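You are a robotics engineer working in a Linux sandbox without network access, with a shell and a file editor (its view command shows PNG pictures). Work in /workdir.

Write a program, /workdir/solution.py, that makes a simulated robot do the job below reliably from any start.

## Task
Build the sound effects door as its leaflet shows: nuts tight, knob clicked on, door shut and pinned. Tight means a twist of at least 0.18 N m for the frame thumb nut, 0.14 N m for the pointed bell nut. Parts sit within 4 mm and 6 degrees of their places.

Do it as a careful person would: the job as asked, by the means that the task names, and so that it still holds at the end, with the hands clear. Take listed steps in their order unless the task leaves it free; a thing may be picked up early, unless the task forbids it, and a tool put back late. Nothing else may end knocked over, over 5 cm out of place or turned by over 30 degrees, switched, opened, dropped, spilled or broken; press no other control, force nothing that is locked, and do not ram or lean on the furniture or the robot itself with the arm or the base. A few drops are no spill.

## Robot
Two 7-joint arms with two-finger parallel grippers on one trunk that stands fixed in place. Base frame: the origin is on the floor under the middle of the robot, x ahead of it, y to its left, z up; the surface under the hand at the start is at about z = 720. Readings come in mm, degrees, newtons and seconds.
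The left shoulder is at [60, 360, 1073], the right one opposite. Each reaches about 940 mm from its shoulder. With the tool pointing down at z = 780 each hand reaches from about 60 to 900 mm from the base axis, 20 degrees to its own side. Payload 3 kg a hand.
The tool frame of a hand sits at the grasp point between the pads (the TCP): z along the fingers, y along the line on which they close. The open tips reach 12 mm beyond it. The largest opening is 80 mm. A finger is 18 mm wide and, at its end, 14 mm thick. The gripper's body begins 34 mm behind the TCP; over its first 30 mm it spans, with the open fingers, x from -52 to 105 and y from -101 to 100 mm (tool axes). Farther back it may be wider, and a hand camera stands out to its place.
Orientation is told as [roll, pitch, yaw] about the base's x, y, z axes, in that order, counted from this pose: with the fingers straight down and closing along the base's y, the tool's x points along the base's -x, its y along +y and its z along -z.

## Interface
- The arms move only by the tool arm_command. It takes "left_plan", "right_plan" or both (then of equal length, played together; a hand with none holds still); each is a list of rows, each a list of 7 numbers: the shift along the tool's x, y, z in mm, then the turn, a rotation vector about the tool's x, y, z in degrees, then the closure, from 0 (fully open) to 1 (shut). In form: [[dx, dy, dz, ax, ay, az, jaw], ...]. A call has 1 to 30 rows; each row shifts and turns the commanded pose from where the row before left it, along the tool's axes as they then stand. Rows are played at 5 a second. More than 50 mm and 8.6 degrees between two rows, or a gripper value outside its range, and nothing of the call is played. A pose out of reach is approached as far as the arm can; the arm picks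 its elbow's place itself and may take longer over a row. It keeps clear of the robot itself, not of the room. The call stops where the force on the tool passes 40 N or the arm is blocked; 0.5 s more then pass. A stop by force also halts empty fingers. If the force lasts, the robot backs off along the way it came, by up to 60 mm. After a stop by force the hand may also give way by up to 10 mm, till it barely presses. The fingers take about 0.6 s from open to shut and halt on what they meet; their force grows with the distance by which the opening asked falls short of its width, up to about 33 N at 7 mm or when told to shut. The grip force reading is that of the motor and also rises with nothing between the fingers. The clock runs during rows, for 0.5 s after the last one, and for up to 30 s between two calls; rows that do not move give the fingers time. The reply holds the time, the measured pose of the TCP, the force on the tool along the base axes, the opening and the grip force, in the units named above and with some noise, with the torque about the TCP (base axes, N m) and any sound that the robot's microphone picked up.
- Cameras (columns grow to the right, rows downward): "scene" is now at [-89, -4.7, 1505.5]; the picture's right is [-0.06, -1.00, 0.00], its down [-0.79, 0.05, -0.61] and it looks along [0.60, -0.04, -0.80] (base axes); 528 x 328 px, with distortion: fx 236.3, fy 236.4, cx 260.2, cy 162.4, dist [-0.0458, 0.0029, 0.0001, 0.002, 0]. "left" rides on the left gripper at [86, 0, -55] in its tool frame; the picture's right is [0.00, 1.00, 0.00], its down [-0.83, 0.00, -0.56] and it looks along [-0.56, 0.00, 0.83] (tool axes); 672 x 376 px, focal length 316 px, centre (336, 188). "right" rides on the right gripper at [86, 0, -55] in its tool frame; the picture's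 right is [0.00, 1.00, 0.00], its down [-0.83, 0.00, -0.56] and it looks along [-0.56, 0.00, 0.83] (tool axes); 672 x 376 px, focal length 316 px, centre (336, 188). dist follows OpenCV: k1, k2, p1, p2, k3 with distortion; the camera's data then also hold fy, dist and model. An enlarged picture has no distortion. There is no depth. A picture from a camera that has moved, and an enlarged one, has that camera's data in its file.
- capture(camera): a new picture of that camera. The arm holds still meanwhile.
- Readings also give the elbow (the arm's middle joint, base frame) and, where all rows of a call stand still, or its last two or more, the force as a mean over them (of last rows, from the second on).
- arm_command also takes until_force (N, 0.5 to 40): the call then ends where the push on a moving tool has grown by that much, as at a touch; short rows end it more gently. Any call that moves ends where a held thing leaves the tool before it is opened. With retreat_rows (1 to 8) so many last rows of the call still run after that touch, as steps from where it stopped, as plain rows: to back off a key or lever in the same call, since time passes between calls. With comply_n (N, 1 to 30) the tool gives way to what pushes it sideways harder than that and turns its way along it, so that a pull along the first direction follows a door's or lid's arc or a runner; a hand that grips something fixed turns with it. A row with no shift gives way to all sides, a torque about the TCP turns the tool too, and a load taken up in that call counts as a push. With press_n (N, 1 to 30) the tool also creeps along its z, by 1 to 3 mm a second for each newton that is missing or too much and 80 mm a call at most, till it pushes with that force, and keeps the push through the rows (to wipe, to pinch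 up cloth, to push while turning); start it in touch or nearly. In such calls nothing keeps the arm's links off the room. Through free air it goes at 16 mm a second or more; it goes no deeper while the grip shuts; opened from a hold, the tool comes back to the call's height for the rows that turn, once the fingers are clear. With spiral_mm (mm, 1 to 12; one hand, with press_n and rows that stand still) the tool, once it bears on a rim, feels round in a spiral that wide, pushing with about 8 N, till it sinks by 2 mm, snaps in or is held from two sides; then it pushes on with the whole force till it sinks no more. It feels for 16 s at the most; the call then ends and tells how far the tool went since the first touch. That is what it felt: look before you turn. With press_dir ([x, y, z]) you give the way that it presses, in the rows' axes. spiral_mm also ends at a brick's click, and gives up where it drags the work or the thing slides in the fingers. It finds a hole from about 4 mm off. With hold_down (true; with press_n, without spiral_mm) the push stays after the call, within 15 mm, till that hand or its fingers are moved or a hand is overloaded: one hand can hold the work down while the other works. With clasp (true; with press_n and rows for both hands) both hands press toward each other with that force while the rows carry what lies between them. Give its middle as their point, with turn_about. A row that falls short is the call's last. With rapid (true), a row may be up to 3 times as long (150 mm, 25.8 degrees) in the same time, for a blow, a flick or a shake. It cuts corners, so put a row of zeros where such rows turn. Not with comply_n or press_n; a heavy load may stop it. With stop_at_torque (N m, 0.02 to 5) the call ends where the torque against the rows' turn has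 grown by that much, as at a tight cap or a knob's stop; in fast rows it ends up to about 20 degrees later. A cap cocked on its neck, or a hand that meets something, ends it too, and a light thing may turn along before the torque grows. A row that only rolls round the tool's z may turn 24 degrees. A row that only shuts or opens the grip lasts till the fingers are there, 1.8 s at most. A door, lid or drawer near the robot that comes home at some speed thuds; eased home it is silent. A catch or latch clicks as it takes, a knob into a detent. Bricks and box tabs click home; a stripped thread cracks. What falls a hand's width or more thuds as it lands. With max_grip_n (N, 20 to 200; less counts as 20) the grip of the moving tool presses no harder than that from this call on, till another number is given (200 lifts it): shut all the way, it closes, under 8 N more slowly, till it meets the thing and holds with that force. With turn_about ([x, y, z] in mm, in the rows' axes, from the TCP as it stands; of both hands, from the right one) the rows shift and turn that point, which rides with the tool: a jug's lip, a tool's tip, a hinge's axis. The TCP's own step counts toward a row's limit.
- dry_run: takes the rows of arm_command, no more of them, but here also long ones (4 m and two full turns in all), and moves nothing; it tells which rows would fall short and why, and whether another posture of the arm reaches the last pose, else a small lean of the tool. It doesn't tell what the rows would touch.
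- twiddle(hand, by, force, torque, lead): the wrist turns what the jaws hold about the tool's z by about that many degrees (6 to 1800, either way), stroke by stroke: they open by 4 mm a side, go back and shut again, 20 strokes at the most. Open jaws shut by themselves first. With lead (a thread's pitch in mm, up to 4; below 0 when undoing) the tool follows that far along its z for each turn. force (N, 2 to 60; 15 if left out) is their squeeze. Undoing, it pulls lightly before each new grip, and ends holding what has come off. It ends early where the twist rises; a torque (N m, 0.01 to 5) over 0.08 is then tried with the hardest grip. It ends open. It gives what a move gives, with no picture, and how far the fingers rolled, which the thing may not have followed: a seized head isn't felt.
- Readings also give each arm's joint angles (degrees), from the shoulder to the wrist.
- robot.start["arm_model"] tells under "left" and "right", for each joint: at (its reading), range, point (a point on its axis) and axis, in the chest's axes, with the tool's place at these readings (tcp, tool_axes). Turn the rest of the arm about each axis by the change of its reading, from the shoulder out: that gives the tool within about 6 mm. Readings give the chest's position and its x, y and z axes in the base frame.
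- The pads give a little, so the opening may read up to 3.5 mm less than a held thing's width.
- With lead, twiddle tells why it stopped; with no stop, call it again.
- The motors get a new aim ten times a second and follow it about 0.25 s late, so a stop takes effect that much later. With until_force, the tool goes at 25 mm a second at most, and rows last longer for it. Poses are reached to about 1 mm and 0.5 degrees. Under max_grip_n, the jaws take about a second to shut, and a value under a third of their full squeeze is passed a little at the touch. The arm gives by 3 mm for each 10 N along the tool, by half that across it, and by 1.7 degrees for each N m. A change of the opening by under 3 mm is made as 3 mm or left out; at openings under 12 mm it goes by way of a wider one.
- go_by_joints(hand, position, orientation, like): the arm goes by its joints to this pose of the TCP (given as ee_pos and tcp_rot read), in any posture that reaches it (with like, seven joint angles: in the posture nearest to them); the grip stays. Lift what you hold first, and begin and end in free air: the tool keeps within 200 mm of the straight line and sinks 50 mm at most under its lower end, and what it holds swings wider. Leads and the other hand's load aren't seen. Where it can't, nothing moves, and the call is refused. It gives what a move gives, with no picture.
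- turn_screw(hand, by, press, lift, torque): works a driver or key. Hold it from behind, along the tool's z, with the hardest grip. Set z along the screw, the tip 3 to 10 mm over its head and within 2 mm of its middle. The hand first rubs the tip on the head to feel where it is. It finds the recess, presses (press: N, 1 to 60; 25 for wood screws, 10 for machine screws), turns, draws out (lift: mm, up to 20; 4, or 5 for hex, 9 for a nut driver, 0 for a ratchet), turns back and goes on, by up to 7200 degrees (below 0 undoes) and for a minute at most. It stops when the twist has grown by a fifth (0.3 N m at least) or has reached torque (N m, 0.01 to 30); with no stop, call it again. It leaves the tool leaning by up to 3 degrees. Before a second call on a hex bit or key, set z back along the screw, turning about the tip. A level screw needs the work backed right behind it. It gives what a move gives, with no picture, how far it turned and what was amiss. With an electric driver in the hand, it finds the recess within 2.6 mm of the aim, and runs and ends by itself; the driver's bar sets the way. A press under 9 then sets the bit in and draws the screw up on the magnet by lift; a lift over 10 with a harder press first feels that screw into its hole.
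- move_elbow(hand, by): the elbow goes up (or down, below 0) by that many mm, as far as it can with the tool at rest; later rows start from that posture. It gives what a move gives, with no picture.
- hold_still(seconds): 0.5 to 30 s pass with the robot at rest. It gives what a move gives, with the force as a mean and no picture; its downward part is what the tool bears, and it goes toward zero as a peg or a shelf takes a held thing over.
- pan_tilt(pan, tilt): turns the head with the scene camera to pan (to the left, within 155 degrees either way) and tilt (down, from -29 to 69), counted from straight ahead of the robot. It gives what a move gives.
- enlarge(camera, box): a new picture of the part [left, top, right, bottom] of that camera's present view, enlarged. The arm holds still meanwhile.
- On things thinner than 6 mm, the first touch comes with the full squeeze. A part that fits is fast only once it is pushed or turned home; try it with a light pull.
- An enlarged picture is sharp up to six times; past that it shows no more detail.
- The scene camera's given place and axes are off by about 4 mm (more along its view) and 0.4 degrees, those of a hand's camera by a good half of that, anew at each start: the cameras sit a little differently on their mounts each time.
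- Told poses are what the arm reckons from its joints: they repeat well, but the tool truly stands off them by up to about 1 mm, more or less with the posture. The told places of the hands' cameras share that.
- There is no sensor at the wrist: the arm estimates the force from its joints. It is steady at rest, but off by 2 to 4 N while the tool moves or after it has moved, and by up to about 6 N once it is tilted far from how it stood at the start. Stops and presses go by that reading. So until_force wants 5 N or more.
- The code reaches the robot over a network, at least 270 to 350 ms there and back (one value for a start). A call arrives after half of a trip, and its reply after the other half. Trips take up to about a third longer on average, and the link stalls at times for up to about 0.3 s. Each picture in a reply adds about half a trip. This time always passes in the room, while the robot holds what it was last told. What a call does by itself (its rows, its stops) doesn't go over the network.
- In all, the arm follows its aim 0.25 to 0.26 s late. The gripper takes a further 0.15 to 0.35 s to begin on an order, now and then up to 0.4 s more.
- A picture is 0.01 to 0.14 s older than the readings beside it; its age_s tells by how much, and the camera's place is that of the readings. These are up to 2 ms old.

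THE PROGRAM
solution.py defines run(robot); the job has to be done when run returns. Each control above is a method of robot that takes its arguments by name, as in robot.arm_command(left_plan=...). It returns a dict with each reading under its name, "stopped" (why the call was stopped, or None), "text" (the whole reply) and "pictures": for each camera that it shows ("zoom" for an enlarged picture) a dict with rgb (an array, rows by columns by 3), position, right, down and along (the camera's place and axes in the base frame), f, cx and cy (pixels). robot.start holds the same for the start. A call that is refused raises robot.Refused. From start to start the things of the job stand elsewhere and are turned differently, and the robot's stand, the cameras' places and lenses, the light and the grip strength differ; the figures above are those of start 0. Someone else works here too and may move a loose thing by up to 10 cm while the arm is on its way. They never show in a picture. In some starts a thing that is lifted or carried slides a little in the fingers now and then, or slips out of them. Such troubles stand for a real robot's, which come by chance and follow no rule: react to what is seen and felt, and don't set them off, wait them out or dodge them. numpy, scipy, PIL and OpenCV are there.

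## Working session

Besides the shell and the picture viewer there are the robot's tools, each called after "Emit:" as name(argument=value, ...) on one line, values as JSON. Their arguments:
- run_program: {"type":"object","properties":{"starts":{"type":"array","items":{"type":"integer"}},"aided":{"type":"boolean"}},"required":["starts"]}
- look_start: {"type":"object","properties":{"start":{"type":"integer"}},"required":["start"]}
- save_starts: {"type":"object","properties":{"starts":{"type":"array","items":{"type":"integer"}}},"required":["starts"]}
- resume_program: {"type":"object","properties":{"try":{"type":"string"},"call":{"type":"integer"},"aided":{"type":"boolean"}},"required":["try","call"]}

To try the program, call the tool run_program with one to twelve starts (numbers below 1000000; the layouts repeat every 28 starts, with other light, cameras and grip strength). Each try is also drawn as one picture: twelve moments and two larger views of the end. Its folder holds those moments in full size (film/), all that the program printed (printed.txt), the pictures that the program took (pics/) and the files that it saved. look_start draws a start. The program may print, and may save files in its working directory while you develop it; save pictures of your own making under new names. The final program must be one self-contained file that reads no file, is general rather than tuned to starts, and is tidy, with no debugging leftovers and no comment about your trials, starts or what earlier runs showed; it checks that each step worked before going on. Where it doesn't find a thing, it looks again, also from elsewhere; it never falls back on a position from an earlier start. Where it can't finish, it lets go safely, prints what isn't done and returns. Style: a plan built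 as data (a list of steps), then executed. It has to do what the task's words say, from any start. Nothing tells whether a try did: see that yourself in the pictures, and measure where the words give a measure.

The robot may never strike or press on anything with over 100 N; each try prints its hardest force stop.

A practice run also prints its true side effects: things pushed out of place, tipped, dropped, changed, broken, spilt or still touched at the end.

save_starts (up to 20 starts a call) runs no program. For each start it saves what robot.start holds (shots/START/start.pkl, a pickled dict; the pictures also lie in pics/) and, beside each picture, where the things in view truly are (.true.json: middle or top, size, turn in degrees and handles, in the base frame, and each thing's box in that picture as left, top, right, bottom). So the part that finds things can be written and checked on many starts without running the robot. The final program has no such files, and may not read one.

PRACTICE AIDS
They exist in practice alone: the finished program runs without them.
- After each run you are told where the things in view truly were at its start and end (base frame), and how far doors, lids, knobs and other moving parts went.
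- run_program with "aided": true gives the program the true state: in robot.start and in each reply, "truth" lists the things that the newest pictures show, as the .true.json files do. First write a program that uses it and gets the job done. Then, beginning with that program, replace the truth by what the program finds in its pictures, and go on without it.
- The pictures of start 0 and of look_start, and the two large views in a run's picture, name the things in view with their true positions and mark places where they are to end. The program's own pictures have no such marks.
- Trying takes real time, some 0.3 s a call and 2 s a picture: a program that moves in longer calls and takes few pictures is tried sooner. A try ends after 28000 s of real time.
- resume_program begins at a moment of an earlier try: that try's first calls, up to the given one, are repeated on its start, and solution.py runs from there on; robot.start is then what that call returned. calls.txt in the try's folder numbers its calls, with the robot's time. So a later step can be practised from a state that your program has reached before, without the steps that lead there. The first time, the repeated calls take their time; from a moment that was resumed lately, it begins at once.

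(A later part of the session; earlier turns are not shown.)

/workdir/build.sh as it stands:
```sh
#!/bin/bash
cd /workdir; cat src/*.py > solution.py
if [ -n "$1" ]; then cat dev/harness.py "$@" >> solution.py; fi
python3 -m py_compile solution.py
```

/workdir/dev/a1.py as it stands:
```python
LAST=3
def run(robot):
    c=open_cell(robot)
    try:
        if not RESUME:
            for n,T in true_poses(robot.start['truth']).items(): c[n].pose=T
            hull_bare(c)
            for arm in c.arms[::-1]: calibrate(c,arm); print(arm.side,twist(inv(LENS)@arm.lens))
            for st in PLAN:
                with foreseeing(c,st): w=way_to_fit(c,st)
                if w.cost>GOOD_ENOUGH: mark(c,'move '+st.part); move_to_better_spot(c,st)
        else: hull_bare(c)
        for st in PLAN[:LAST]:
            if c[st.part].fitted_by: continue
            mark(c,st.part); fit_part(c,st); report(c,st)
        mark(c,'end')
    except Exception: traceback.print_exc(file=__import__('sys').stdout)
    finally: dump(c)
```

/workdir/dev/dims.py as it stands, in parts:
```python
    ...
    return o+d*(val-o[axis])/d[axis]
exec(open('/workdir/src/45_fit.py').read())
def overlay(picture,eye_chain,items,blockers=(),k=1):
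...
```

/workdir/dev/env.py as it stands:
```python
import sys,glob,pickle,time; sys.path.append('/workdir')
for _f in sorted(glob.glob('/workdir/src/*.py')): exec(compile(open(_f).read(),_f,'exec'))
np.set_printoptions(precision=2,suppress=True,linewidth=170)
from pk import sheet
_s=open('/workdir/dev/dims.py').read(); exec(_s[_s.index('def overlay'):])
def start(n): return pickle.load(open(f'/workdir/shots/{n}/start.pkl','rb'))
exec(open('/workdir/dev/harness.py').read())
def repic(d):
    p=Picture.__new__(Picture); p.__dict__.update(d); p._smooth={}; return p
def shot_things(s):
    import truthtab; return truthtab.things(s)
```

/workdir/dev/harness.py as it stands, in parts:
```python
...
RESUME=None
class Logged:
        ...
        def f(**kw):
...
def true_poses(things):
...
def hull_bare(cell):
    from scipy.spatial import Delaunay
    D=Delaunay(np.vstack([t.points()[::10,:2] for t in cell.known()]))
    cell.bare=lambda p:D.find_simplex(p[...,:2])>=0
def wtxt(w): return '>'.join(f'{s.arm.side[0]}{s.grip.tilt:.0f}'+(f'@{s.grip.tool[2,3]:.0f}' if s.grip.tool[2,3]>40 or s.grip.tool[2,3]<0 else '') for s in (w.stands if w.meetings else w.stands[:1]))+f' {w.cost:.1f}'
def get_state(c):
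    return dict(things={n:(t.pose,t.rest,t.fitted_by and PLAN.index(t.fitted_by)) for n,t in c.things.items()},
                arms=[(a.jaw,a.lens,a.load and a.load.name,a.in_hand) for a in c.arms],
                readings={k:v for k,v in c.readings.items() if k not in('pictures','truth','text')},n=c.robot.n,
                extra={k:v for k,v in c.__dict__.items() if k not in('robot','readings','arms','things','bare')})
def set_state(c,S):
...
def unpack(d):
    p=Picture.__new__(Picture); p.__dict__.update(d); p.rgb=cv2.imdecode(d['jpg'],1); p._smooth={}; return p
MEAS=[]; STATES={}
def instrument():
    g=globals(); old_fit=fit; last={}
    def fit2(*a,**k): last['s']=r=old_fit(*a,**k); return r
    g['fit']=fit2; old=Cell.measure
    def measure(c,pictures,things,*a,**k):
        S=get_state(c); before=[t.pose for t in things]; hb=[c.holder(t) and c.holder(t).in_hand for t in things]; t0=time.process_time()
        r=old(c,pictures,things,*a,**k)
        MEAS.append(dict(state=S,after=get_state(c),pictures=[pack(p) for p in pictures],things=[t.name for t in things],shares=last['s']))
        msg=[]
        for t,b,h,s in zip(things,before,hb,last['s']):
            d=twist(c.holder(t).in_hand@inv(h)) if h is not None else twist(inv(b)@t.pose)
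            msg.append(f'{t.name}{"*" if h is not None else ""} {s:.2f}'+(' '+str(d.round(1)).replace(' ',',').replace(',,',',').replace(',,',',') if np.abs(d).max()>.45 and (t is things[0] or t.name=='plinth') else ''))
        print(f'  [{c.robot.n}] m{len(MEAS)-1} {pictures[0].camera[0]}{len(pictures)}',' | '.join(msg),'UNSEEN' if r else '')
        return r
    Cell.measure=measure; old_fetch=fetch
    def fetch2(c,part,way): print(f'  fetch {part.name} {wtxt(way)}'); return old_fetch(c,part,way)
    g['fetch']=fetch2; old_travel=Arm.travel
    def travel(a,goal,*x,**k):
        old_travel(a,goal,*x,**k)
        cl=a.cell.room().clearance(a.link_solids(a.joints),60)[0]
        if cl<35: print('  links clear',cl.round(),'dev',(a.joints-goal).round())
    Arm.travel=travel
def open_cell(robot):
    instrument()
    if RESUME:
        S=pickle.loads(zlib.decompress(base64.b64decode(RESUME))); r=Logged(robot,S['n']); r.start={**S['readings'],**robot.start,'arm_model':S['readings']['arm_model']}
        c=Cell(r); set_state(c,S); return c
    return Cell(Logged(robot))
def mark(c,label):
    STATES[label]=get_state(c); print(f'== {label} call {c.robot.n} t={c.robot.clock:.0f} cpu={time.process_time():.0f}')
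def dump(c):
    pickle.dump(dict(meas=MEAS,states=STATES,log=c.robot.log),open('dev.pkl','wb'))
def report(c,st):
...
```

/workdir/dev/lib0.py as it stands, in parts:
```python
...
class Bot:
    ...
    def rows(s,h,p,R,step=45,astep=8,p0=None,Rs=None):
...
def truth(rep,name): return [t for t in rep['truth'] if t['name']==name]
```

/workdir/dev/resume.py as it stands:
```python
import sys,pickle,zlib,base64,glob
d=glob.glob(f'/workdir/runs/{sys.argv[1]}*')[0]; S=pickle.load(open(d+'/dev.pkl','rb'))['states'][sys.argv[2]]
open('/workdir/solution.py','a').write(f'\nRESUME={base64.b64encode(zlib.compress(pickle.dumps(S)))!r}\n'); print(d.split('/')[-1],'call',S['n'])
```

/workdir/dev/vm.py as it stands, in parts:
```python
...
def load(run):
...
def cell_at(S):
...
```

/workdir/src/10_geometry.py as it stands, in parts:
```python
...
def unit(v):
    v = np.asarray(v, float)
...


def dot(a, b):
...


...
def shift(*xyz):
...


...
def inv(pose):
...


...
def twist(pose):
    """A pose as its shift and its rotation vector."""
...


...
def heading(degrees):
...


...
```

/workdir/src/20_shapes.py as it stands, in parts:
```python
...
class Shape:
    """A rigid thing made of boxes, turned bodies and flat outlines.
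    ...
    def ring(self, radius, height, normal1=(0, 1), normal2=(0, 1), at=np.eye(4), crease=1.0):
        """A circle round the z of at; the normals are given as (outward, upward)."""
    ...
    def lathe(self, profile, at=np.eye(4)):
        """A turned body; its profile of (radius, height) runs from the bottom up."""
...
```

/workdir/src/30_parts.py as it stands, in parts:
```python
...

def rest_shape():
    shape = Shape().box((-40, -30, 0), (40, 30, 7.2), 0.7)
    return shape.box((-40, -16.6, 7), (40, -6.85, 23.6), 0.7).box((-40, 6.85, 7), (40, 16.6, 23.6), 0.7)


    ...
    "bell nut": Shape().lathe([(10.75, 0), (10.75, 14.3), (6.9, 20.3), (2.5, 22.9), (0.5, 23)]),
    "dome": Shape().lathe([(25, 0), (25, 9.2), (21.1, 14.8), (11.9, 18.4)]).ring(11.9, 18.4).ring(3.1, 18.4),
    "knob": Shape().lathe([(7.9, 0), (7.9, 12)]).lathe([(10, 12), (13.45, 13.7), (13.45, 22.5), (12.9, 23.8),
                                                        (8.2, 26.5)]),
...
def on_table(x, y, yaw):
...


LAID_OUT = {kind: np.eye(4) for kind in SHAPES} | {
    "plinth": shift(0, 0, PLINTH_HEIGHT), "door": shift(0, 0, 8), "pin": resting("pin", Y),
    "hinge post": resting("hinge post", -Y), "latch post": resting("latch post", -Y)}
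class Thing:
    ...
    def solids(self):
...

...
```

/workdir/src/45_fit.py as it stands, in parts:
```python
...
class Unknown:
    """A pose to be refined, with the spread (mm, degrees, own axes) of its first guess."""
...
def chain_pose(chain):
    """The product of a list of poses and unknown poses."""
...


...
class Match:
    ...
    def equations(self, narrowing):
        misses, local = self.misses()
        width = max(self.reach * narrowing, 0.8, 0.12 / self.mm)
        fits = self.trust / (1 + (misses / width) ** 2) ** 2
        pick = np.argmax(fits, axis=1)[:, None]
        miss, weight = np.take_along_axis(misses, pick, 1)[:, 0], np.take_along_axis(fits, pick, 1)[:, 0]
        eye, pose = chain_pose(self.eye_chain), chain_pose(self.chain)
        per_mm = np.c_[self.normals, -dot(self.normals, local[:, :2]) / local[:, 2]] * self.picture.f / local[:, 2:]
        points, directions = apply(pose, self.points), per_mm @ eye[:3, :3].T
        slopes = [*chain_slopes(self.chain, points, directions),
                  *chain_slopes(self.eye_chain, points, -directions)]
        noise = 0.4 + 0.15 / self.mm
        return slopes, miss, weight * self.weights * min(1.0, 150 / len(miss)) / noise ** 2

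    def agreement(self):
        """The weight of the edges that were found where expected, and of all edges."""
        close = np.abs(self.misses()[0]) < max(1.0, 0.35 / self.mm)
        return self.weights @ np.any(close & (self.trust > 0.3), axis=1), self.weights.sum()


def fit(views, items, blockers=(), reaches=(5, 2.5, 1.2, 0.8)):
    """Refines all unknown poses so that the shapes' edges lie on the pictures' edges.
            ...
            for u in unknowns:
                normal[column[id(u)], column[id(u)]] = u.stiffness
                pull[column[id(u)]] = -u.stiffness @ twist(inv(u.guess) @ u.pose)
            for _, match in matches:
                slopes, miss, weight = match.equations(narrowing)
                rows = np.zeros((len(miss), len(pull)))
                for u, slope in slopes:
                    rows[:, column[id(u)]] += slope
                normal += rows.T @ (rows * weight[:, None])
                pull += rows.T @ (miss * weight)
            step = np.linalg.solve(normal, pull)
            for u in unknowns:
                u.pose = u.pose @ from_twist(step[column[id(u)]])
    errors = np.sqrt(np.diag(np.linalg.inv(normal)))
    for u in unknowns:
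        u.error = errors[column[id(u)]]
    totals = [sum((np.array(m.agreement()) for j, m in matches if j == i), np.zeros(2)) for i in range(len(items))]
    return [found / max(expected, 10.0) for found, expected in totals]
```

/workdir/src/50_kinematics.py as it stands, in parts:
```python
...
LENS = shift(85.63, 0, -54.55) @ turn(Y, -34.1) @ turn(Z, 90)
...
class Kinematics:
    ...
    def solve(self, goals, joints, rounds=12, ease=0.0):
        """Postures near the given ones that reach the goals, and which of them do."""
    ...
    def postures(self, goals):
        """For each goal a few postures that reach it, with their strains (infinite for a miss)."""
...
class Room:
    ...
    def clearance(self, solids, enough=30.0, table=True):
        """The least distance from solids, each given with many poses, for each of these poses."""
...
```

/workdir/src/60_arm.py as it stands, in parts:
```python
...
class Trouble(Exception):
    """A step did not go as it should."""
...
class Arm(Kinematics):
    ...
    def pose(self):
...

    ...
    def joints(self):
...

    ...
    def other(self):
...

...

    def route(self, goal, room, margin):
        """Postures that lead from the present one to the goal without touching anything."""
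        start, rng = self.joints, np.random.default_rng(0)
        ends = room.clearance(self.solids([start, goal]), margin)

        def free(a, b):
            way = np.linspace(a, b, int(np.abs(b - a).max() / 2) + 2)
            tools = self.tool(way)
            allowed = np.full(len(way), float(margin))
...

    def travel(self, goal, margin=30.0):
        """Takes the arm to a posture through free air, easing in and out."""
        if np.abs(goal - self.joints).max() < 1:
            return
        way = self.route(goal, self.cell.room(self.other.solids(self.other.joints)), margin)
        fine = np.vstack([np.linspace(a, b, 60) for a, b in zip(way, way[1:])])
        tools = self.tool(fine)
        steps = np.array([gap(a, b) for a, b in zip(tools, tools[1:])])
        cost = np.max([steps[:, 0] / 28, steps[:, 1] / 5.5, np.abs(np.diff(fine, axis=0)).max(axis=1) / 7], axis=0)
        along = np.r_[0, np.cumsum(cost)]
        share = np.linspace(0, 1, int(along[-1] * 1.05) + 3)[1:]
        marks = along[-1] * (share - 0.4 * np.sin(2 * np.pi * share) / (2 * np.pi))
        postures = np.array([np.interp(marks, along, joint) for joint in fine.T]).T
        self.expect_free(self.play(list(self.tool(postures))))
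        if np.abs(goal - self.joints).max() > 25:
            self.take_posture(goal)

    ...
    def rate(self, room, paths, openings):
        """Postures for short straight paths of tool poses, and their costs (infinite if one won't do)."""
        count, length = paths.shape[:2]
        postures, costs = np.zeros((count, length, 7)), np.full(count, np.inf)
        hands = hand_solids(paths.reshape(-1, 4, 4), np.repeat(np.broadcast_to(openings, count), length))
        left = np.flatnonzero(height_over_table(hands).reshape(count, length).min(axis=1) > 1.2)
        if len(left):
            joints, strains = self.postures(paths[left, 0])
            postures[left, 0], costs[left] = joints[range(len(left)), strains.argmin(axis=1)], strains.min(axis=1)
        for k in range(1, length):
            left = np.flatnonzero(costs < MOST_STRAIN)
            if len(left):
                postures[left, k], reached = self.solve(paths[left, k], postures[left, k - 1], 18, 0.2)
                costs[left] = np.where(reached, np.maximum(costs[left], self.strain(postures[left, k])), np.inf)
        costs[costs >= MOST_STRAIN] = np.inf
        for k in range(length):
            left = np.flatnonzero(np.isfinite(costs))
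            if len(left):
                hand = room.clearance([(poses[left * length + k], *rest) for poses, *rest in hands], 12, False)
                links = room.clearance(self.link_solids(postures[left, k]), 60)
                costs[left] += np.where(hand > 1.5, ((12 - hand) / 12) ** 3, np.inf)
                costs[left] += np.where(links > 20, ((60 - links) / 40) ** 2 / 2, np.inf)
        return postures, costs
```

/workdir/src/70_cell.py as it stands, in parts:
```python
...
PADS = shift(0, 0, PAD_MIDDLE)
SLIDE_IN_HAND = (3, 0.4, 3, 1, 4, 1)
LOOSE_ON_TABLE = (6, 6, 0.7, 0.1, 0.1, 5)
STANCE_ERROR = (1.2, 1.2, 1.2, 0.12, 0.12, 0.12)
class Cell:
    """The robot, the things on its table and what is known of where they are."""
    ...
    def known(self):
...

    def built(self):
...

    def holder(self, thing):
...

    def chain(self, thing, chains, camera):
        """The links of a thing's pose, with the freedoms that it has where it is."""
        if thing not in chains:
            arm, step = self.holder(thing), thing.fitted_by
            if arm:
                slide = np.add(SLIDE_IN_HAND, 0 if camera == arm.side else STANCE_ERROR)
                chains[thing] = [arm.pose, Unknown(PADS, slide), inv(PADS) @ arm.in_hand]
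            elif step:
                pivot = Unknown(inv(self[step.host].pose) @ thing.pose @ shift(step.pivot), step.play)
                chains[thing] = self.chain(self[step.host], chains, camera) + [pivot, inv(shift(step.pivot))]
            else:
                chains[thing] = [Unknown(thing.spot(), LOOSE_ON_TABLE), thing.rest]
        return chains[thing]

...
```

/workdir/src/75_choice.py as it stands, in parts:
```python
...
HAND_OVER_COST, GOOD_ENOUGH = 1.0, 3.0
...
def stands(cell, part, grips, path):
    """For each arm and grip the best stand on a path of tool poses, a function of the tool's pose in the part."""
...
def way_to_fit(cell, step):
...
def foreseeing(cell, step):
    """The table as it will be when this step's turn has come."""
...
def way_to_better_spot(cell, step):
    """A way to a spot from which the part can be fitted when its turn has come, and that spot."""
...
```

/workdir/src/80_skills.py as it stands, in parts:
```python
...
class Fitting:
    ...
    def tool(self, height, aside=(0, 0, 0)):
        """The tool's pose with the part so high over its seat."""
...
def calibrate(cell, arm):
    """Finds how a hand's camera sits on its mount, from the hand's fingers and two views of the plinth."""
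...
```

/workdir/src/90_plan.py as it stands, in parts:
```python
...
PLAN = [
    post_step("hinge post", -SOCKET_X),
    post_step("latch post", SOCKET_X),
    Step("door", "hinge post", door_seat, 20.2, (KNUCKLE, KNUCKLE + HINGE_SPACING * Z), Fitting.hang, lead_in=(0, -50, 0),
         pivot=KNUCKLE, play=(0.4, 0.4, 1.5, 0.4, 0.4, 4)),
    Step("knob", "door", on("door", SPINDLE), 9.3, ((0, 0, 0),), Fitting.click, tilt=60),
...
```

Emit:
run_program(starts=[13], aided=true)

```text
start 13: the program ran to its end; ended at 62 s after 28 calls; force stops 0; side effects: fx bell is still touched; picture: runs/010_start13/film.png
truly, at the start (base frame, mm): door plinth middle [605.0, 102.0, 740.0], turned -156.0 degrees; hinge post middle [698.0, 257.0, 741.0], turned -133.0 degrees; latch post middle [385.0, -38.0, 745.0], turned -137.0 degrees; small door middle [561.0, -169.0, 806.0], turned -131.0 degrees; lintel middle [464.0, -19.0, 746.0], turned -49.0 degrees; bell dome middle [851.0, 95.0, 729.0], turned -31.0 degrees; locking pin middle [808.0, 289.0, 727.0], turned 5.0 degrees; china door knob middle [684.0, -56.0, 733.0], turned -3.0 degrees; frame thumb nut middle [414.0, 120.0, 727.0], turned 23.0 degrees; frame thumb nut middle [494.0, 219.0, 727.0], turned 130.0 degrees; pointed bell nut middle [723.0, -14.0, 731.0], turned 11.0 degrees; slotted door rest middle [571.0, -175.0, 732.0], turned -131.0 degrees; pin block middle [788.0, 46.0, 735.0], turned -135.0 degrees; door leaflet middle [880.0, -157.0, 853.0], turned -148.0 degrees
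truly, at the end (base frame, mm): door plinth middle [605.0, 102.0, 740.0], turned -156.0 degrees; hinge post middle [698.0, 257.0, 741.0], turned -133.0 degrees; latch post middle [385.0, -38.0, 745.0], turned -137.0 degrees; small door middle [561.0, -169.0, 806.0], turned -131.0 degrees; lintel middle [464.0, -19.0, 746.0], turned -49.0 degrees; bell dome middle [590.0, -48.0, 781.0], turned -92.0 degrees; china door knob middle [684.0, -56.0, 733.0], turned -3.0 degrees; frame thumb nut middle [414.0, 120.0, 727.0], turned 23.0 degrees; frame thumb nut middle [494.0, 219.0, 727.0], turned 130.0 degrees; pointed bell nut middle [723.0, -14.0, 731.0], turned 11.0 degrees; slotted door rest middle [571.0, -175.0, 732.0], turned -131.0 degrees; pin block middle [788.0, 46.0, 735.0], turned -135.0 degrees; door leaflet middle [880.0, -157.0, 853.0], turned -148.0 degrees
right [ 1.   -0.05 -1.15  0.13  0.06  0.12]
left [-0.52 -2.45  0.61 -0.25  0.11  0.01]
== move dome call 14 t=30 cpu=5
  fetch dome l20 1.6
  [19] m0 l2 dome 0.91 [,0.,0.2,1.1,0.,-0.1,2.1] 
  [25] m1 l2 dome* 0.58 [-5.4,0.6,2.2,0.3,-6.5,0.1] 
  [28] m2 l2 dome* 0.48 UNSEEN
Traceback (most recent call last):
  File "solution.py", line 1651, in run
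    if w.cost>GOOD_ENOUGH: mark(c,'move '+st.part); move_to_better_spot(c,st)
                                                    ~~~~~~~~~~~~~~~~~~~^^^^^^
  File "solution.py", line 1366, in move_to_better_spot
    check_hold(cell, arm)
    ~~~~~~~~~~^^^^^^^^^^^
  File "solution.py", line 1316, in check_hold
    raise Trouble(f"the {arm.load.name} is not seen in the {arm.side} hand")
<run_path>.Trouble: the dome is not seen in the left hand
```

```bash
cd /workdir && python3 dev/vm.py 010 0 1 2; python3 - <<'E'
import pickle,glob
d=pickle.load(open('/workdir/runs/010_start13/dev.pkl','rb'))
for n,c,kw,r in d['log'][17:]:
    print(n,c,len(kw.get('left_plan',[])),r.get('clock'),r.get('left_ee_pos'),r.get('left_tcp_rot'),r.get('left_grip_width'),r.get('left_grip_force'),r.get('left_ft_force'))
E
```

```text
18 capture 0 None None None None None None
19 enlarge 0 None None None None None None
20 arm_command 4 48.2 [841.0, 93.9, 762.1] [0.3, 19.9, -179.0] 58.9 0.1 [2.7, 2.0, -1.4]
21 arm_command 7 50.5 [850.0, 95.2, 737.1] [-0.2, 19.8, -178.7] 58.9 0.1 [0.0, 0.7, -1.9]
22 arm_command 2 52.7 [849.9, 95.3, 736.9] [-0.2, 19.8, -178.7] 49.1 31.2 [0.1, 0.8, -2.0]
23 arm_command 7 54.9 [849.9, 94.6, 792.9] [-0.2, 19.8, -178.7] 49.1 32.3 [-0.1, 1.0, -3.2]
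24 capture 0 None None None None None None
25 enlarge 0 None None None None None None
26 arm_command 18 60.6 [589.6, -48.2, 789.3] [-0.2, 20.4, 119.7] 49.1 31.1 [0.3, -0.4, -1.7]
27 capture 0 None None None None None None
28 enlarge 0 None None None None None None
```

View /workdir/v/a.png

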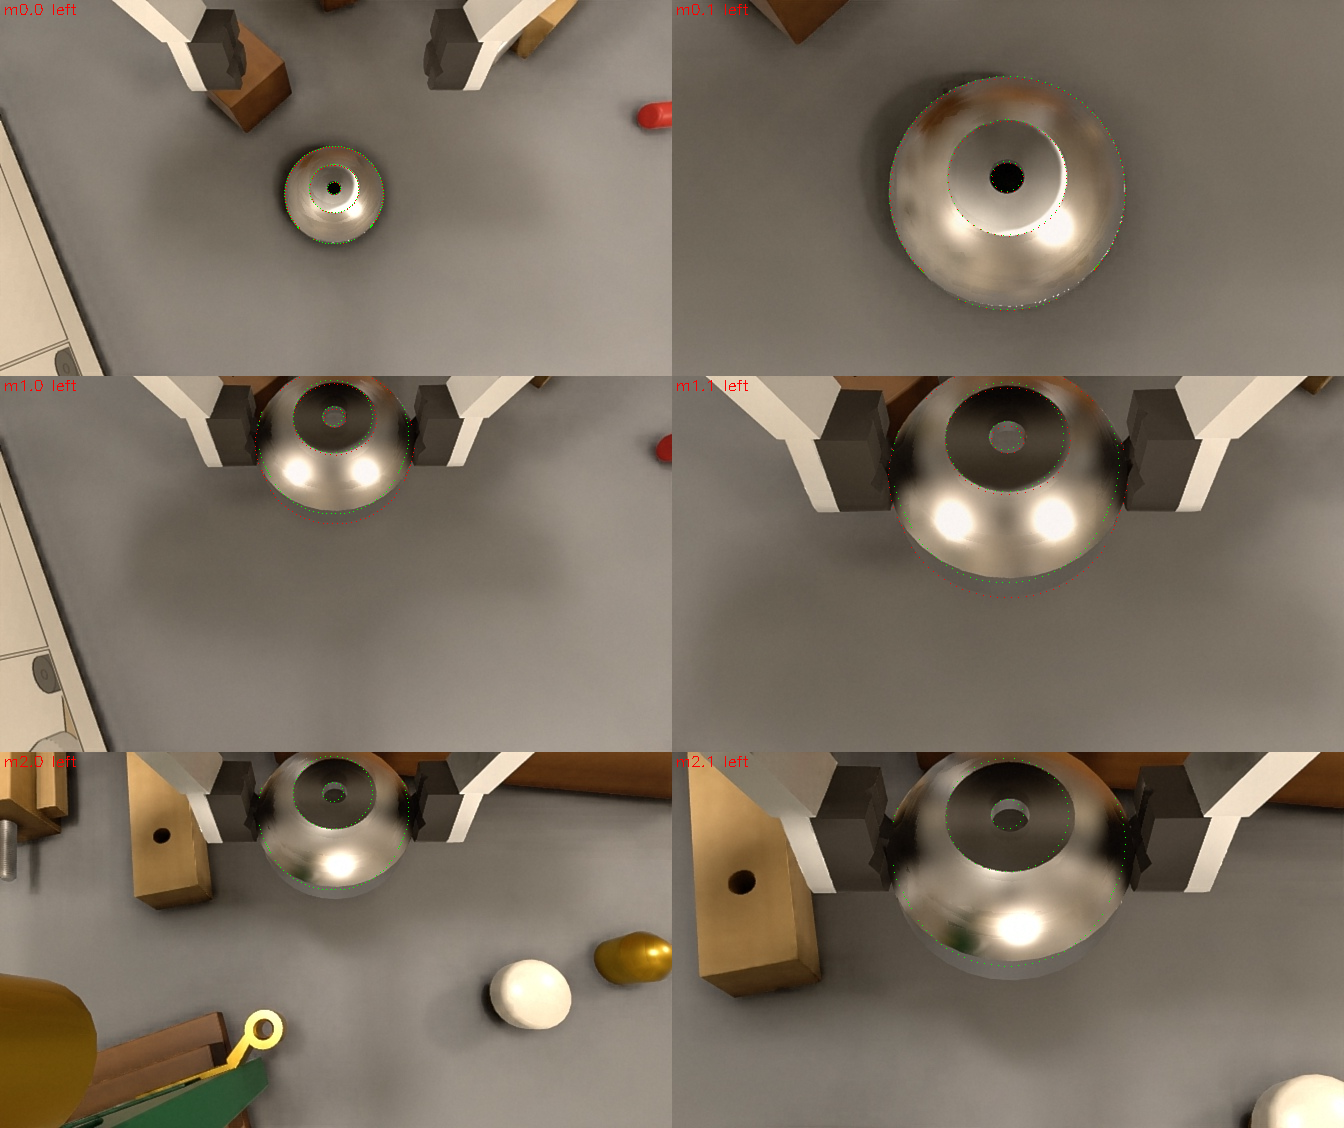

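```bash
cd /workdir && python3 - <<'E'
import re
p='src/30_parts.py'; s=open(p).read()
s=s.replace('''    "dome": Shape().lathe([(25, 0), (25, 9.2), (21.1, 14.8), (11.9, 18.4)]).ring(11.9, 18.4).ring(3.1, 18.4),
''','''    "dome": dome_shape(),
''')
s=s.replace('''def rest_shape():''','''def dome_shape():
    shape = Shape().lathe([(25, 0), (25, 9.2), (21.1, 14.8), (11.9, 18.4)]).ring(25, 9.2, (1, 0), (0.8, 0.6))
    return shape.ring(11.9, 18.4).ring(3.1, 18.4, crease=2.0)


def rest_shape():''')
open(p,'w').write(s)
p='src/70_cell.py'; s=open(p).read()
i=s.index('    def measure(')
s=s[:i]+'''    def attempt(self, pictures, things, reaches):
        """One fit of things to pictures: the things' chains and the shares of their edges that were found."""
        camera, chains, errors = pictures[0].camera, {}, {id(pictures[0].stance): np.eye(4)}
        views = [(picture, [picture.stance, errors.setdefault(id(picture.stance), Unknown(np.eye(4), STANCE_ERROR)),
                            picture.lens], picture.blockers, []) for picture in pictures]
        items = [(thing.shape, self.chain(thing, chains, camera)) for thing in things]
        others = [solid for thing in self.known() if thing not in things for solid in thing.solids()]
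        return chains, np.array(fit(views, items, others, reaches))

    def measure(self, pictures, things, needed=None):
        """Fits things to pictures, in the terms of the first picture's stance.

        Returns the things that agree too little with the pictures; if there are any, nothing changes.
        """
        chains, shares = self.attempt(pictures, things, (1.5, 1.2, 0.8, 0.8))
        for reaches, enough in (((5, 2.5, 1.2, 0.8), 0.97), ((12, 8, 5, 2.5, 1.2, 0.8), 0.6)):
            if shares.min() < enough:
                other_chains, other_shares = self.attempt(pictures, things, reaches)
                if other_shares.sum() > shares.sum() + 0.02:
                    chains, shares = other_chains, other_shares
        self.shares = shares
        unseen = [thing for thing, share in zip(things, shares) if share < 0.5 and thing in (needed or things)]
        if not unseen:
            moved = list(things) + (self.built() if self["plinth"] in chains else [])
            for thing, chain in [(thing, self.chain(thing, chains, pictures[0].camera)) for thing in moved]:
                thing.pose = chain_pose(chain)
                if self.holder(thing):
                    self.holder(thing).in_hand = chain_pose(chain[1:])
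        return unseen
'''
open(p,'w').write(s)
p='dev/harness.py'; s=open(p).read()
s=s.replace("    g=globals(); old_fit=fit; last={}\n    def fit2(*a,**k): last['s']=r=old_fit(*a,**k); return r\n    g['fit']=fit2; old=Cell.measure","    g=globals(); last={}; old=Cell.measure")
s=s.replace("        r=old(c,pictures,things,*a,**k)\n","        r=old(c,pictures,things,*a,**k); last['s']=c.shares\n")
s=s.replace("""str(d.round(1)).replace(' ',',').replace(',,',',').replace(',,',',').replace(',,',',')""","""fmt(d)""")
s=s.replace("MEAS=[]; STATES={}","def fmt(d): return '['+' '.join('%.1f'%x for x in d)+']'\nMEAS=[]; STATES={}")
s=s.replace("'things','bare')","'things','bare','shares')")
open(p,'w').write(s)
E
cat >> dev/vm.py <<'E'
E
cat > /tmp/t.py <<'E'
exec(open('/workdir/dev/vm.py').read().split("if __name__")[0])
instrument()
D=load('010'); 
for i in range(3):
    m=D['meas'][i]; c=cell_at(m['state'])
    if i==2: c.arms[0].in_hand=D['meas'][1]['state']['arms'][0][3]; c['dome'].pose=c.arms[0].pose@c.arms[0].in_hand
    c.measure([unpack(p) for p in m['pictures']],[c[n] for n in m['things']])
E
python3 /tmp/t.py; ./build.sh dev/a1.py
```

```text
  [0] m0 l2 dome 0.93 [-0.,0.2,1.1,0.,-0.,1.2] 
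  [0] m1 l2 dome* 0.79 [-0.3,0.,-0.3,-0.1,0.5,-0.1] 
  [0] m2 l2 dome* 0.84 [-0.3,-0.,-0.3,-0.1,0.5,-0.,] 
```

```bash
cd /workdir && python3 - <<'E'
p='dev/harness.py'; s=open(p).read()
import re
i=s.index("str(d.round(1)).replace"); j=s.index(" if np.abs(d).max()")
s=s[:i]+"fmt(d)"+s[j:]
open(p,'w').write(s)
E
./build.sh dev/a1.py
```

```text
(no output)
```

Emit:
run_program(starts=[13], aided=true)

```text
start 13: the program ran to its end; ended at 48 s after 19 calls; force stops 0; side effects: none; picture: runs/011_start13/film.png
truly, at the start (base frame, mm): door plinth middle [605.0, 102.0, 740.0], turned -156.0 degrees; hinge post middle [698.0, 257.0, 741.0], turned -133.0 degrees; latch post middle [385.0, -38.0, 745.0], turned -137.0 degrees; small door middle [561.0, -169.0, 806.0], turned -131.0 degrees; lintel middle [464.0, -19.0, 746.0], turned -49.0 degrees; bell dome middle [851.0, 95.0, 729.0], turned -31.0 degrees; locking pin middle [808.0, 289.0, 727.0], turned 5.0 degrees; china door knob middle [684.0, -56.0, 733.0], turned -3.0 degrees; frame thumb nut middle [414.0, 120.0, 727.0], turned 23.0 degrees; frame thumb nut middle [494.0, 219.0, 727.0], turned 130.0 degrees; pointed bell nut middle [723.0, -14.0, 731.0], turned 11.0 degrees; slotted door rest middle [571.0, -175.0, 732.0], turned -131.0 degrees; pin block middle [788.0, 46.0, 735.0], turned -135.0 degrees; door leaflet middle [880.0, -157.0, 853.0], turned -148.0 degrees
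truly, at the end (base frame, mm): door plinth middle [605.0, 102.0, 740.0], turned -156.0 degrees; hinge post middle [698.0, 257.0, 741.0], turned -133.0 degrees; latch post middle [385.0, -38.0, 745.0], turned -137.0 degrees; small door middle [561.0, -169.0, 806.0], turned -131.0 degrees; lintel middle [464.0, -19.0, 746.0], turned -49.0 degrees; bell dome middle [939.0, 60.0, 729.0], turned -35.0 degrees; locking pin middle [808.0, 289.0, 727.0], turned 5.0 degrees; china door knob middle [684.0, -56.0, 733.0], turned -3.0 degrees; frame thumb nut middle [414.0, 120.0, 727.0], turned 23.0 degrees; frame thumb nut middle [494.0, 219.0, 727.0], turned 130.0 degrees; pointed bell nut middle [723.0, -14.0, 731.0], turned 11.0 degrees; pin block middle [788.0, 46.0, 735.0], turned -135.0 degrees; yellow jumper plug middle [962.0, 254.0, 727.0], turned -135.0 degrees; door leaflet middle [880.0, -157.0, 853.0], turned -148.0 degrees; yellow jumper lead middle [1056.0, 186.0, 723.0]; blue jumper lead middle [1114.0, 243.0, 723.0]
right [ 0.94 -0.03 -1.17  0.15  0.09  0.12]
left [-0.53 -2.43  0.58 -0.24  0.12  0.02]
== move dome call 14 t=30 cpu=7
  fetch dome l20 1.2
  [19] m0 l2 dome 0.00 UNSEEN
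Traceback (most recent call last):
  File "solution.py", line 1665, in run
    if w.cost>GOOD_ENOUGH: mark(c,'move '+st.part); move_to_better_spot(c,st)
                                                    ~~~~~~~~~~~~~~~~~~~^^^^^^
  File "solution.py", line 1378, in move_to_better_spot
    stand = fetch(cell, part, way)
  File "solution.py", line 1635, in fetch2
    def fetch2(c,part,way): print(f'  fetch {part.name} {wtxt(way)}'); return old_fetch(c,part,way)
                                                                              ~~~~~~~~~^^^^^^^^^^^^
  File "solution.py", line 1366, in fetch
    pick_up(cell, part, way.stands[0])
    ~~~~~~~^^^^^^^^^^^^^^^^^^^^^^^^^^^
  File "solution.py", line 1341, in pick_up
    raise Trouble(f"the {part.name} is not where it was")
<run_path>.Trouble: the dome is not where it was
```

```bash
cd /workdir && cat > dev/a1.py <<'E'
LAST=3
def relocate(c):
    T=true_poses([t for k,t in c.robot.truth.items() if k!='frame thumb nut'])
    for n,P in T.items():
        t=c[n]
        if not t.fitted_by and not c.holder(t) and np.linalg.norm(P[:3,3]-t.pose[:3,3])>6: print('  moved',n); t.pose=P; t.rest=LAID_OUT[t.kind]
    for t in (c['first nut'],c['second nut']):
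        if not t.fitted_by and not c.holder(t):
            q=c.robot.nuts[-1]['centre']
            o=c['first nut'] if t is c['second nut'] else c['second nut']
            if 6<np.linalg.norm(q[:2]-t.pose[:2,3])<110 and np.linalg.norm(q[:2]-o.pose[:2,3])>6: t.pose=on_table(q[0],q[1],0); t.rest=np.eye(4); print('  moved',t.name)
def again(c,f,st):
    for k in range(2):
        try: return f(c,st)
        except Trouble as e:
            if 'not where it was' not in str(e) or k: raise
            relocate(c)
def run(robot):
    c=open_cell(robot)
    try:
        if not RESUME:
            for n,T in true_poses(robot.start['truth']).items(): c[n].pose=T
            hull_bare(c)
            for arm in c.arms[::-1]: calibrate(c,arm); print(arm.side,twist(inv(LENS)@arm.lens))
            for st in PLAN:
                with foreseeing(c,st): w=way_to_fit(c,st)
                if w.cost>GOOD_ENOUGH: mark(c,'move '+st.part); again(c,move_to_better_spot,st)
        else: hull_bare(c)
        for st in PLAN[:LAST]:
            if c[st.part].fitted_by: continue
            mark(c,st.part); again(c,fit_part,st); report(c,st)
        mark(c,'end')
    except Exception: traceback.print_exc(file=__import__('sys').stdout)
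    finally: dump(c)
E
./build.sh dev/a1.py
```

```text
(no output)
```

Emit:
run_program(starts=[13], aided=true)

```text
start 13: the program ran to its end; ended at 111 s after 48 calls; force stops 0; side effects: fx finial is still touched; picture: runs/012_start13/film.png
truly, at the start (base frame, mm): door plinth middle [605.0, 102.0, 740.0], turned -156.0 degrees; hinge post middle [698.0, 257.0, 741.0], turned -133.0 degrees; latch post middle [385.0, -38.0, 745.0], turned -137.0 degrees; small door middle [561.0, -169.0, 806.0], turned -131.0 degrees; lintel middle [464.0, -19.0, 746.0], turned -49.0 degrees; bell dome middle [851.0, 95.0, 729.0], turned -31.0 degrees; locking pin middle [808.0, 289.0, 727.0], turned 5.0 degrees; china door knob middle [684.0, -56.0, 733.0], turned -3.0 degrees; frame thumb nut middle [414.0, 120.0, 727.0], turned 23.0 degrees; frame thumb nut middle [494.0, 219.0, 727.0], turned 130.0 degrees; pointed bell nut middle [723.0, -14.0, 731.0], turned 11.0 degrees; slotted door rest middle [571.0, -175.0, 732.0], turned -131.0 degrees; pin block middle [788.0, 46.0, 735.0], turned -135.0 degrees; door leaflet middle [880.0, -157.0, 853.0], turned -148.0 degrees
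truly, at the end (base frame, mm): door plinth middle [605.0, 102.0, 740.0], turned -156.0 degrees; hinge post middle [698.0, 257.0, 741.0], turned -133.0 degrees; latch post middle [385.0, -38.0, 745.0], turned -137.0 degrees; small door middle [561.0, -169.0, 806.0], turned -131.0 degrees; lintel middle [464.0, -19.0, 746.0], turned -49.0 degrees; bell dome middle [590.0, -50.0, 729.0], turned -95.0 degrees; china door knob middle [684.0, -56.0, 733.0], turned -3.0 degrees; frame thumb nut middle [414.0, 120.0, 727.0], turned 23.0 degrees; frame thumb nut middle [494.0, 219.0, 727.0], turned 130.0 degrees; pointed bell nut middle [723.0, -13.0, 787.0], turned 12.0 degrees; pin block middle [788.0, 46.0, 735.0], turned -135.0 degrees; door leaflet middle [880.0, -157.0, 853.0], turned -148.0 degrees; slotted door rest middle [571.0, -175.0, 732.0], turned -131.0 degrees; yellow jumper plug middle [962.0, 254.0, 727.0], turned -135.0 degrees; yellow jumper plug middle [987.0, 280.0, 727.0], turned -135.0 degrees; blue jumper plug middle [1020.0, 312.0, 727.0], turned -135.0 degrees
right [ 0.97 -0.01 -1.18  0.16  0.07  0.12]
left [-0.43 -2.34  0.52 -0.17  0.08  0.03]
== move dome call 14 t=30 cpu=6
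  fetch dome l20 1.6
  [20] m0 l2 dome 0.94 [-0.1 0.6 0.6 0.0 -0.1 4.9] 
  [26] m1 l2 dome* 0.83 [-1.2 0.1 -0.1 -0.1 0.4 -0.0] 
  [29] m2 l2 dome* 0.85 
  [35] m3 l2 dome 0.93 
== move bell nut call 35 t=75 cpu=10
  fetch bell nut r35 1.1
  [42] m4 r2 bell nut 0.92 [-0.9 -0.5 0.2 0.0 0.0 0.5] 
  [48] m5 r2 bell nut* 0.81 [2.4 -0.1 -2.6 -0.2 0.4 -0.2] 
Traceback (most recent call last):
  File "solution.py", line 1681, in run
    if w.cost>GOOD_ENOUGH: mark(c,'move '+st.part); again(c,move_to_better_spot,st)
                                                    ~~~~~^^^^^^^^^^^^^^^^^^^^^^^^^^
  File "solution.py", line 1668, in again
    try: return f(c,st)
                ~^^^^^^
  File "solution.py", line 1380, in move_to_better_spot
    arm.travel(stand.postures[2])
    ~~~~~~~~~~^^^^^^^^^^^^^^^^^^^
  File "solution.py", line 1638, in travel
    old_travel(a,goal,*x,**k)
    ~~~~~~~~~~^^^^^^^^^^^^^^^
  File "solution.py", line 938, in travel
    way = self.route(goal, self.cell.room(self.other.solids(self.other.joints)), margin)
  File "solution.py", line 932, in route
    raise Trouble(f"the {self.side} arm finds no clear way")
<run_path>.Trouble: the right arm finds no clear way
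```

```bash
cd /workdir && sed -i "s/except Exception: traceback.print_exc(file=__import__('sys').stdout)/except Exception: print(traceback.format_exc(-3)); mark(c,'fail')/" dev/a1.py && python3 dev/vm.py 012 4 5 && cat > /tmp/t.py <<'E'
exec(open('/workdir/dev/vm.py').read().split("if __name__")[0])
D=load('012'); c=cell_at(D['states']['move bell nut']); hull_bare(c)
way,pose=way_to_better_spot(c,PLAN[-1]); print(pose[:3,3],wtxt(way))
goal=way.stands[-1].postures[2]
c=cell_at(D['meas'][5]['after']); a=c.arms[1]
room=c.room(a.other.solids(a.other.joints))
print(a.joints,goal,room.clearance(a.solids([a.joints,goal]),30))
for j in np.linspace(a.joints,goal,10): print(a.tool(j)[:3,3],room.clearance(a.solids([j]),30))
E
python3 /tmp/t.py
```

```text
[ 615. -250.  720.] r35 1.1
[ 27.9  57.4   8.5 -74.3 -52.9 124.1 -65.4] [  -6.9    32.77   12.05 -120.06   51.41  142.44   48.89] [30.   10.37]
[722.73 -12.52 792.96] [30.]
[707.03 -43.77 781.06] [18.03]
[691.05 -70.97 774.16] [12.47]
[676.17 -95.33 771.57] [17.95]
[ 663.18 -118.24  772.39] [-5.5]
[ 652.28 -141.1   775.58] [-16.64]
[ 643.07 -165.18  780.12] [-13.54]
[ 634.67 -191.42  785.03] [-7.51]
[ 625.8  -220.35  789.48] [-13.59]
[ 615.   -252.01  792.85] [10.37]
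```

View /workdir/v/a.png

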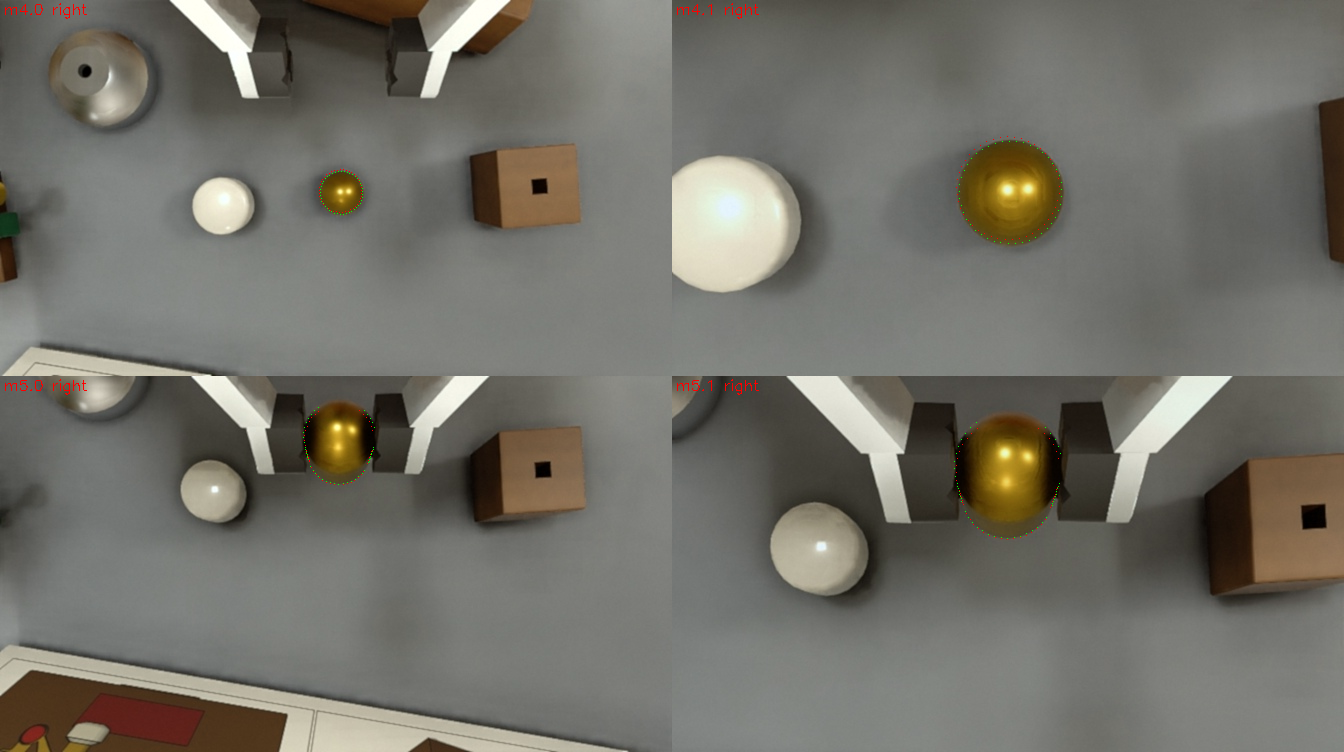

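```bash
cd /workdir && python3 - <<'E'
p='src/45_fit.py'; s=open(p).read()
s=s.replace('''        return slopes, miss, weight * self.weights * min(1.0, 150 / len(miss)) / noise ** 2
''','''        return slopes, miss, weight * self.weights * min(1.0, 150 / len(miss)) / noise ** 2

    def biases(self):
        """The errors (pixels) that all samples share: small shifts of the outline, and its swelling."""
        outward = self.origins - self.origins.mean(axis=0)
        swell = dot(outward, self.normals) / max(np.sqrt(dot(outward, outward).mean()), 1.0)
        return np.c_[0.08 * self.normals, 0.25 * swell] / self.mm
''')
s=s.replace('''                normal += rows.T @ (rows * weight[:, None])
                pull += rows.T @ (miss * weight)
''','''                biases = match.biases()
                shared = biases.T * weight
                weighted = rows.T * weight - (shared @ rows).T @ np.linalg.solve(np.eye(3) + shared @ biases, shared)
                normal += weighted @ rows
                pull += weighted @ miss
''')
open(p,'w').write(s)
p='src/70_cell.py'; s=open(p).read()
s=s.replace('''    def chain(self, thing, chains, camera):
''','''    def chain(self, thing, chains, camera, doubt=1.0):
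''')
s=s.replace("slide = np.add(SLIDE_IN_HAND, 0 if","slide = np.add(np.multiply(SLIDE_IN_HAND, (doubt, 1, doubt, 1, doubt, 1)), 0 if")
s=s.replace("SLIDE_IN_HAND = (3, 0.4, 3, 1, 4, 1)","SLIDE_IN_HAND = (0.7, 0.3, 0.7, 0.7, 1.5, 0.7)")
s=s.replace("self.chain(thing, chains, camera)) for thing in things]","self.chain(thing, chains, camera, reaches[0] / 1.5)) for thing in things]")
open(p,'w').write(s)
p='src/60_arm.py'; s=open(p).read()
i=s.index('    def route('); j=s.index('    def travel(')
s=s[:i]+'''    def way_out(self, joints, room, margin):
        """The nearest posture with enough room that a straight move reaches without coming closer to anything."""
        tool, here = self.tool(joints), room.clearance(self.solids(joints), margin)[0]
        directions = [Z, -tool[:3, 2], *(unit(heading(side) + rise * Z) for rise in (2, 0.5) for side in range(0, 360, 45))]
        directions, postures = np.array(directions), np.tile(joints, (len(directions), 1))
        best, most = joints, here
        for length in range(12, 260, 12):
            if most >= margin or not len(directions):
                break
            goals = np.array([shift(length * direction) @ tool for direction in directions])
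            postures, reached = self.solve(goals, postures, 6)
            clear = np.where(reached, room.clearance(self.solids(postures), margin), -np.inf)
            if clear.max() > most:
                best, most = postures[clear.argmax()], clear.max()
            directions, postures = directions[clear > here - 1.5], postures[clear > here - 1.5]
        return best, most

    def route(self, goal, room):
        """Postures that lead from the present one to the goal without touching anything."""
        (start, first), (end, last) = (self.way_out(joints, room, 36) for joints in (self.joints, goal))
        rng = np.random.default_rng(0)

        def free(a, b, margin):
            way = np.linspace(a, b, int(np.abs(b - a).max() / 2) + 2)
            return all(room.clearance(self.solids(way[part]), margin).min() >= margin
                       for part in (slice(1, None, 5), slice(None)))

        def raised(joints, height):
            pose = self.tool(joints)
            pose[2, 3] = max(pose[2, 3], height)
            return self.solve(pose[None], joints[None], 20)[0][0]

        ways = [[]]
        for height in (900, 980, 1060, 1140):
            up, over = raised(start, height), raised(end, height)
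            ways += [[up], [over], [up, over]]
        for spread in np.linspace(5, 45, 60):
            via = np.clip((up + over) / 2 + rng.normal(0, spread, 7), self.low + 10, self.high - 10)
            ways.append([up, via, over] if rng.random() < 0.5 else [via])
        for share, vias in itertools.product((0.85, 0.45), ways):
            way = [start, *vias, end]
            if all(free(a, b, share * min(first, last)) for a, b in zip(way, way[1:])):
                return np.array([self.joints, *way, goal])
        raise Trouble(f"the {self.side} arm finds no clear way")

'''+s[j:]
s=s.replace("def travel(self, goal, margin=30.0):","def travel(self, goal):").replace("self.other.joints)), margin)","self.other.joints)))")
s=s.replace("""self.solids(way[part]), margin).min() >= margin""","""self.solids(way[part]), margin).min() >= margin""")
s=s.replace("""left * length + k], *rest) for poses, *rest in hands], 12, False)""","""left * length + k], *rest) for poses, *rest in hands], 25, False)""")
s=s.replace("np.where(hand > 1.5, ((12 - hand) / 12) ** 3, np.inf)","np.where(hand > 1.5, (np.maximum(12 - hand, 0) / 12) ** 3 + (25 - hand) / 200, np.inf)")
open(p,'w').write(s)
E
cat > /tmp/t.py <<'E'
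exec(open('/workdir/dev/vm.py').read().split("if __name__")[0])
instrument()
D=load('012'); 
for i in range(6):
    m=D['meas'][i]; c=cell_at(m['state'])
    c.measure([unpack(p) for p in m['pictures']],[c[n] for n in m['things']])
a=c.arms[1]; goal=np.array([  -6.9 ,   32.77 ,  12.05, -120.06 ,  51.41 , 142.44 ,  48.89])
room=c.room(a.other.solids(a.other.joints)); t=time.time()
w=a.route(goal,room); print(a.tool(w)[:,:3,3],time.time()-t)
E
python3 /tmp/t.py; ./build.sh dev/a1.py; python3 dev/resume.py 012 'move bell nut'
```

```text
  [0] m0 l2 dome 0.91 [-0.0 0.6 0.2 0.0 -0.1 2.5] 
  [0] m1 l2 dome* 0.82 [-0.8 0.1 -0.4 -0.0 0.4 -0.0] 
  [0] m2 l2 dome* 0.83 
  [0] m3 l2 dome 0.92 
  [0] m4 r2 bell nut 0.94 [-0.9 -0.6 0.1 0.0 0.0 0.0] 
  [0] m5 r2 bell nut* 0.69 [-0.1 0.1 -0.2 0.5 -0.2 0.3] 
[[ 722.73  -12.52  792.96]
 [ 722.73  -12.52  792.96]
 [ 722.73  -12.52  980.  ]
 [ 576.97 -289.9   980.  ]
 [ 576.97 -289.9   819.61]
 [ 614.92 -251.95  792.78]] 1.002877950668335
012_start13 call 35
```

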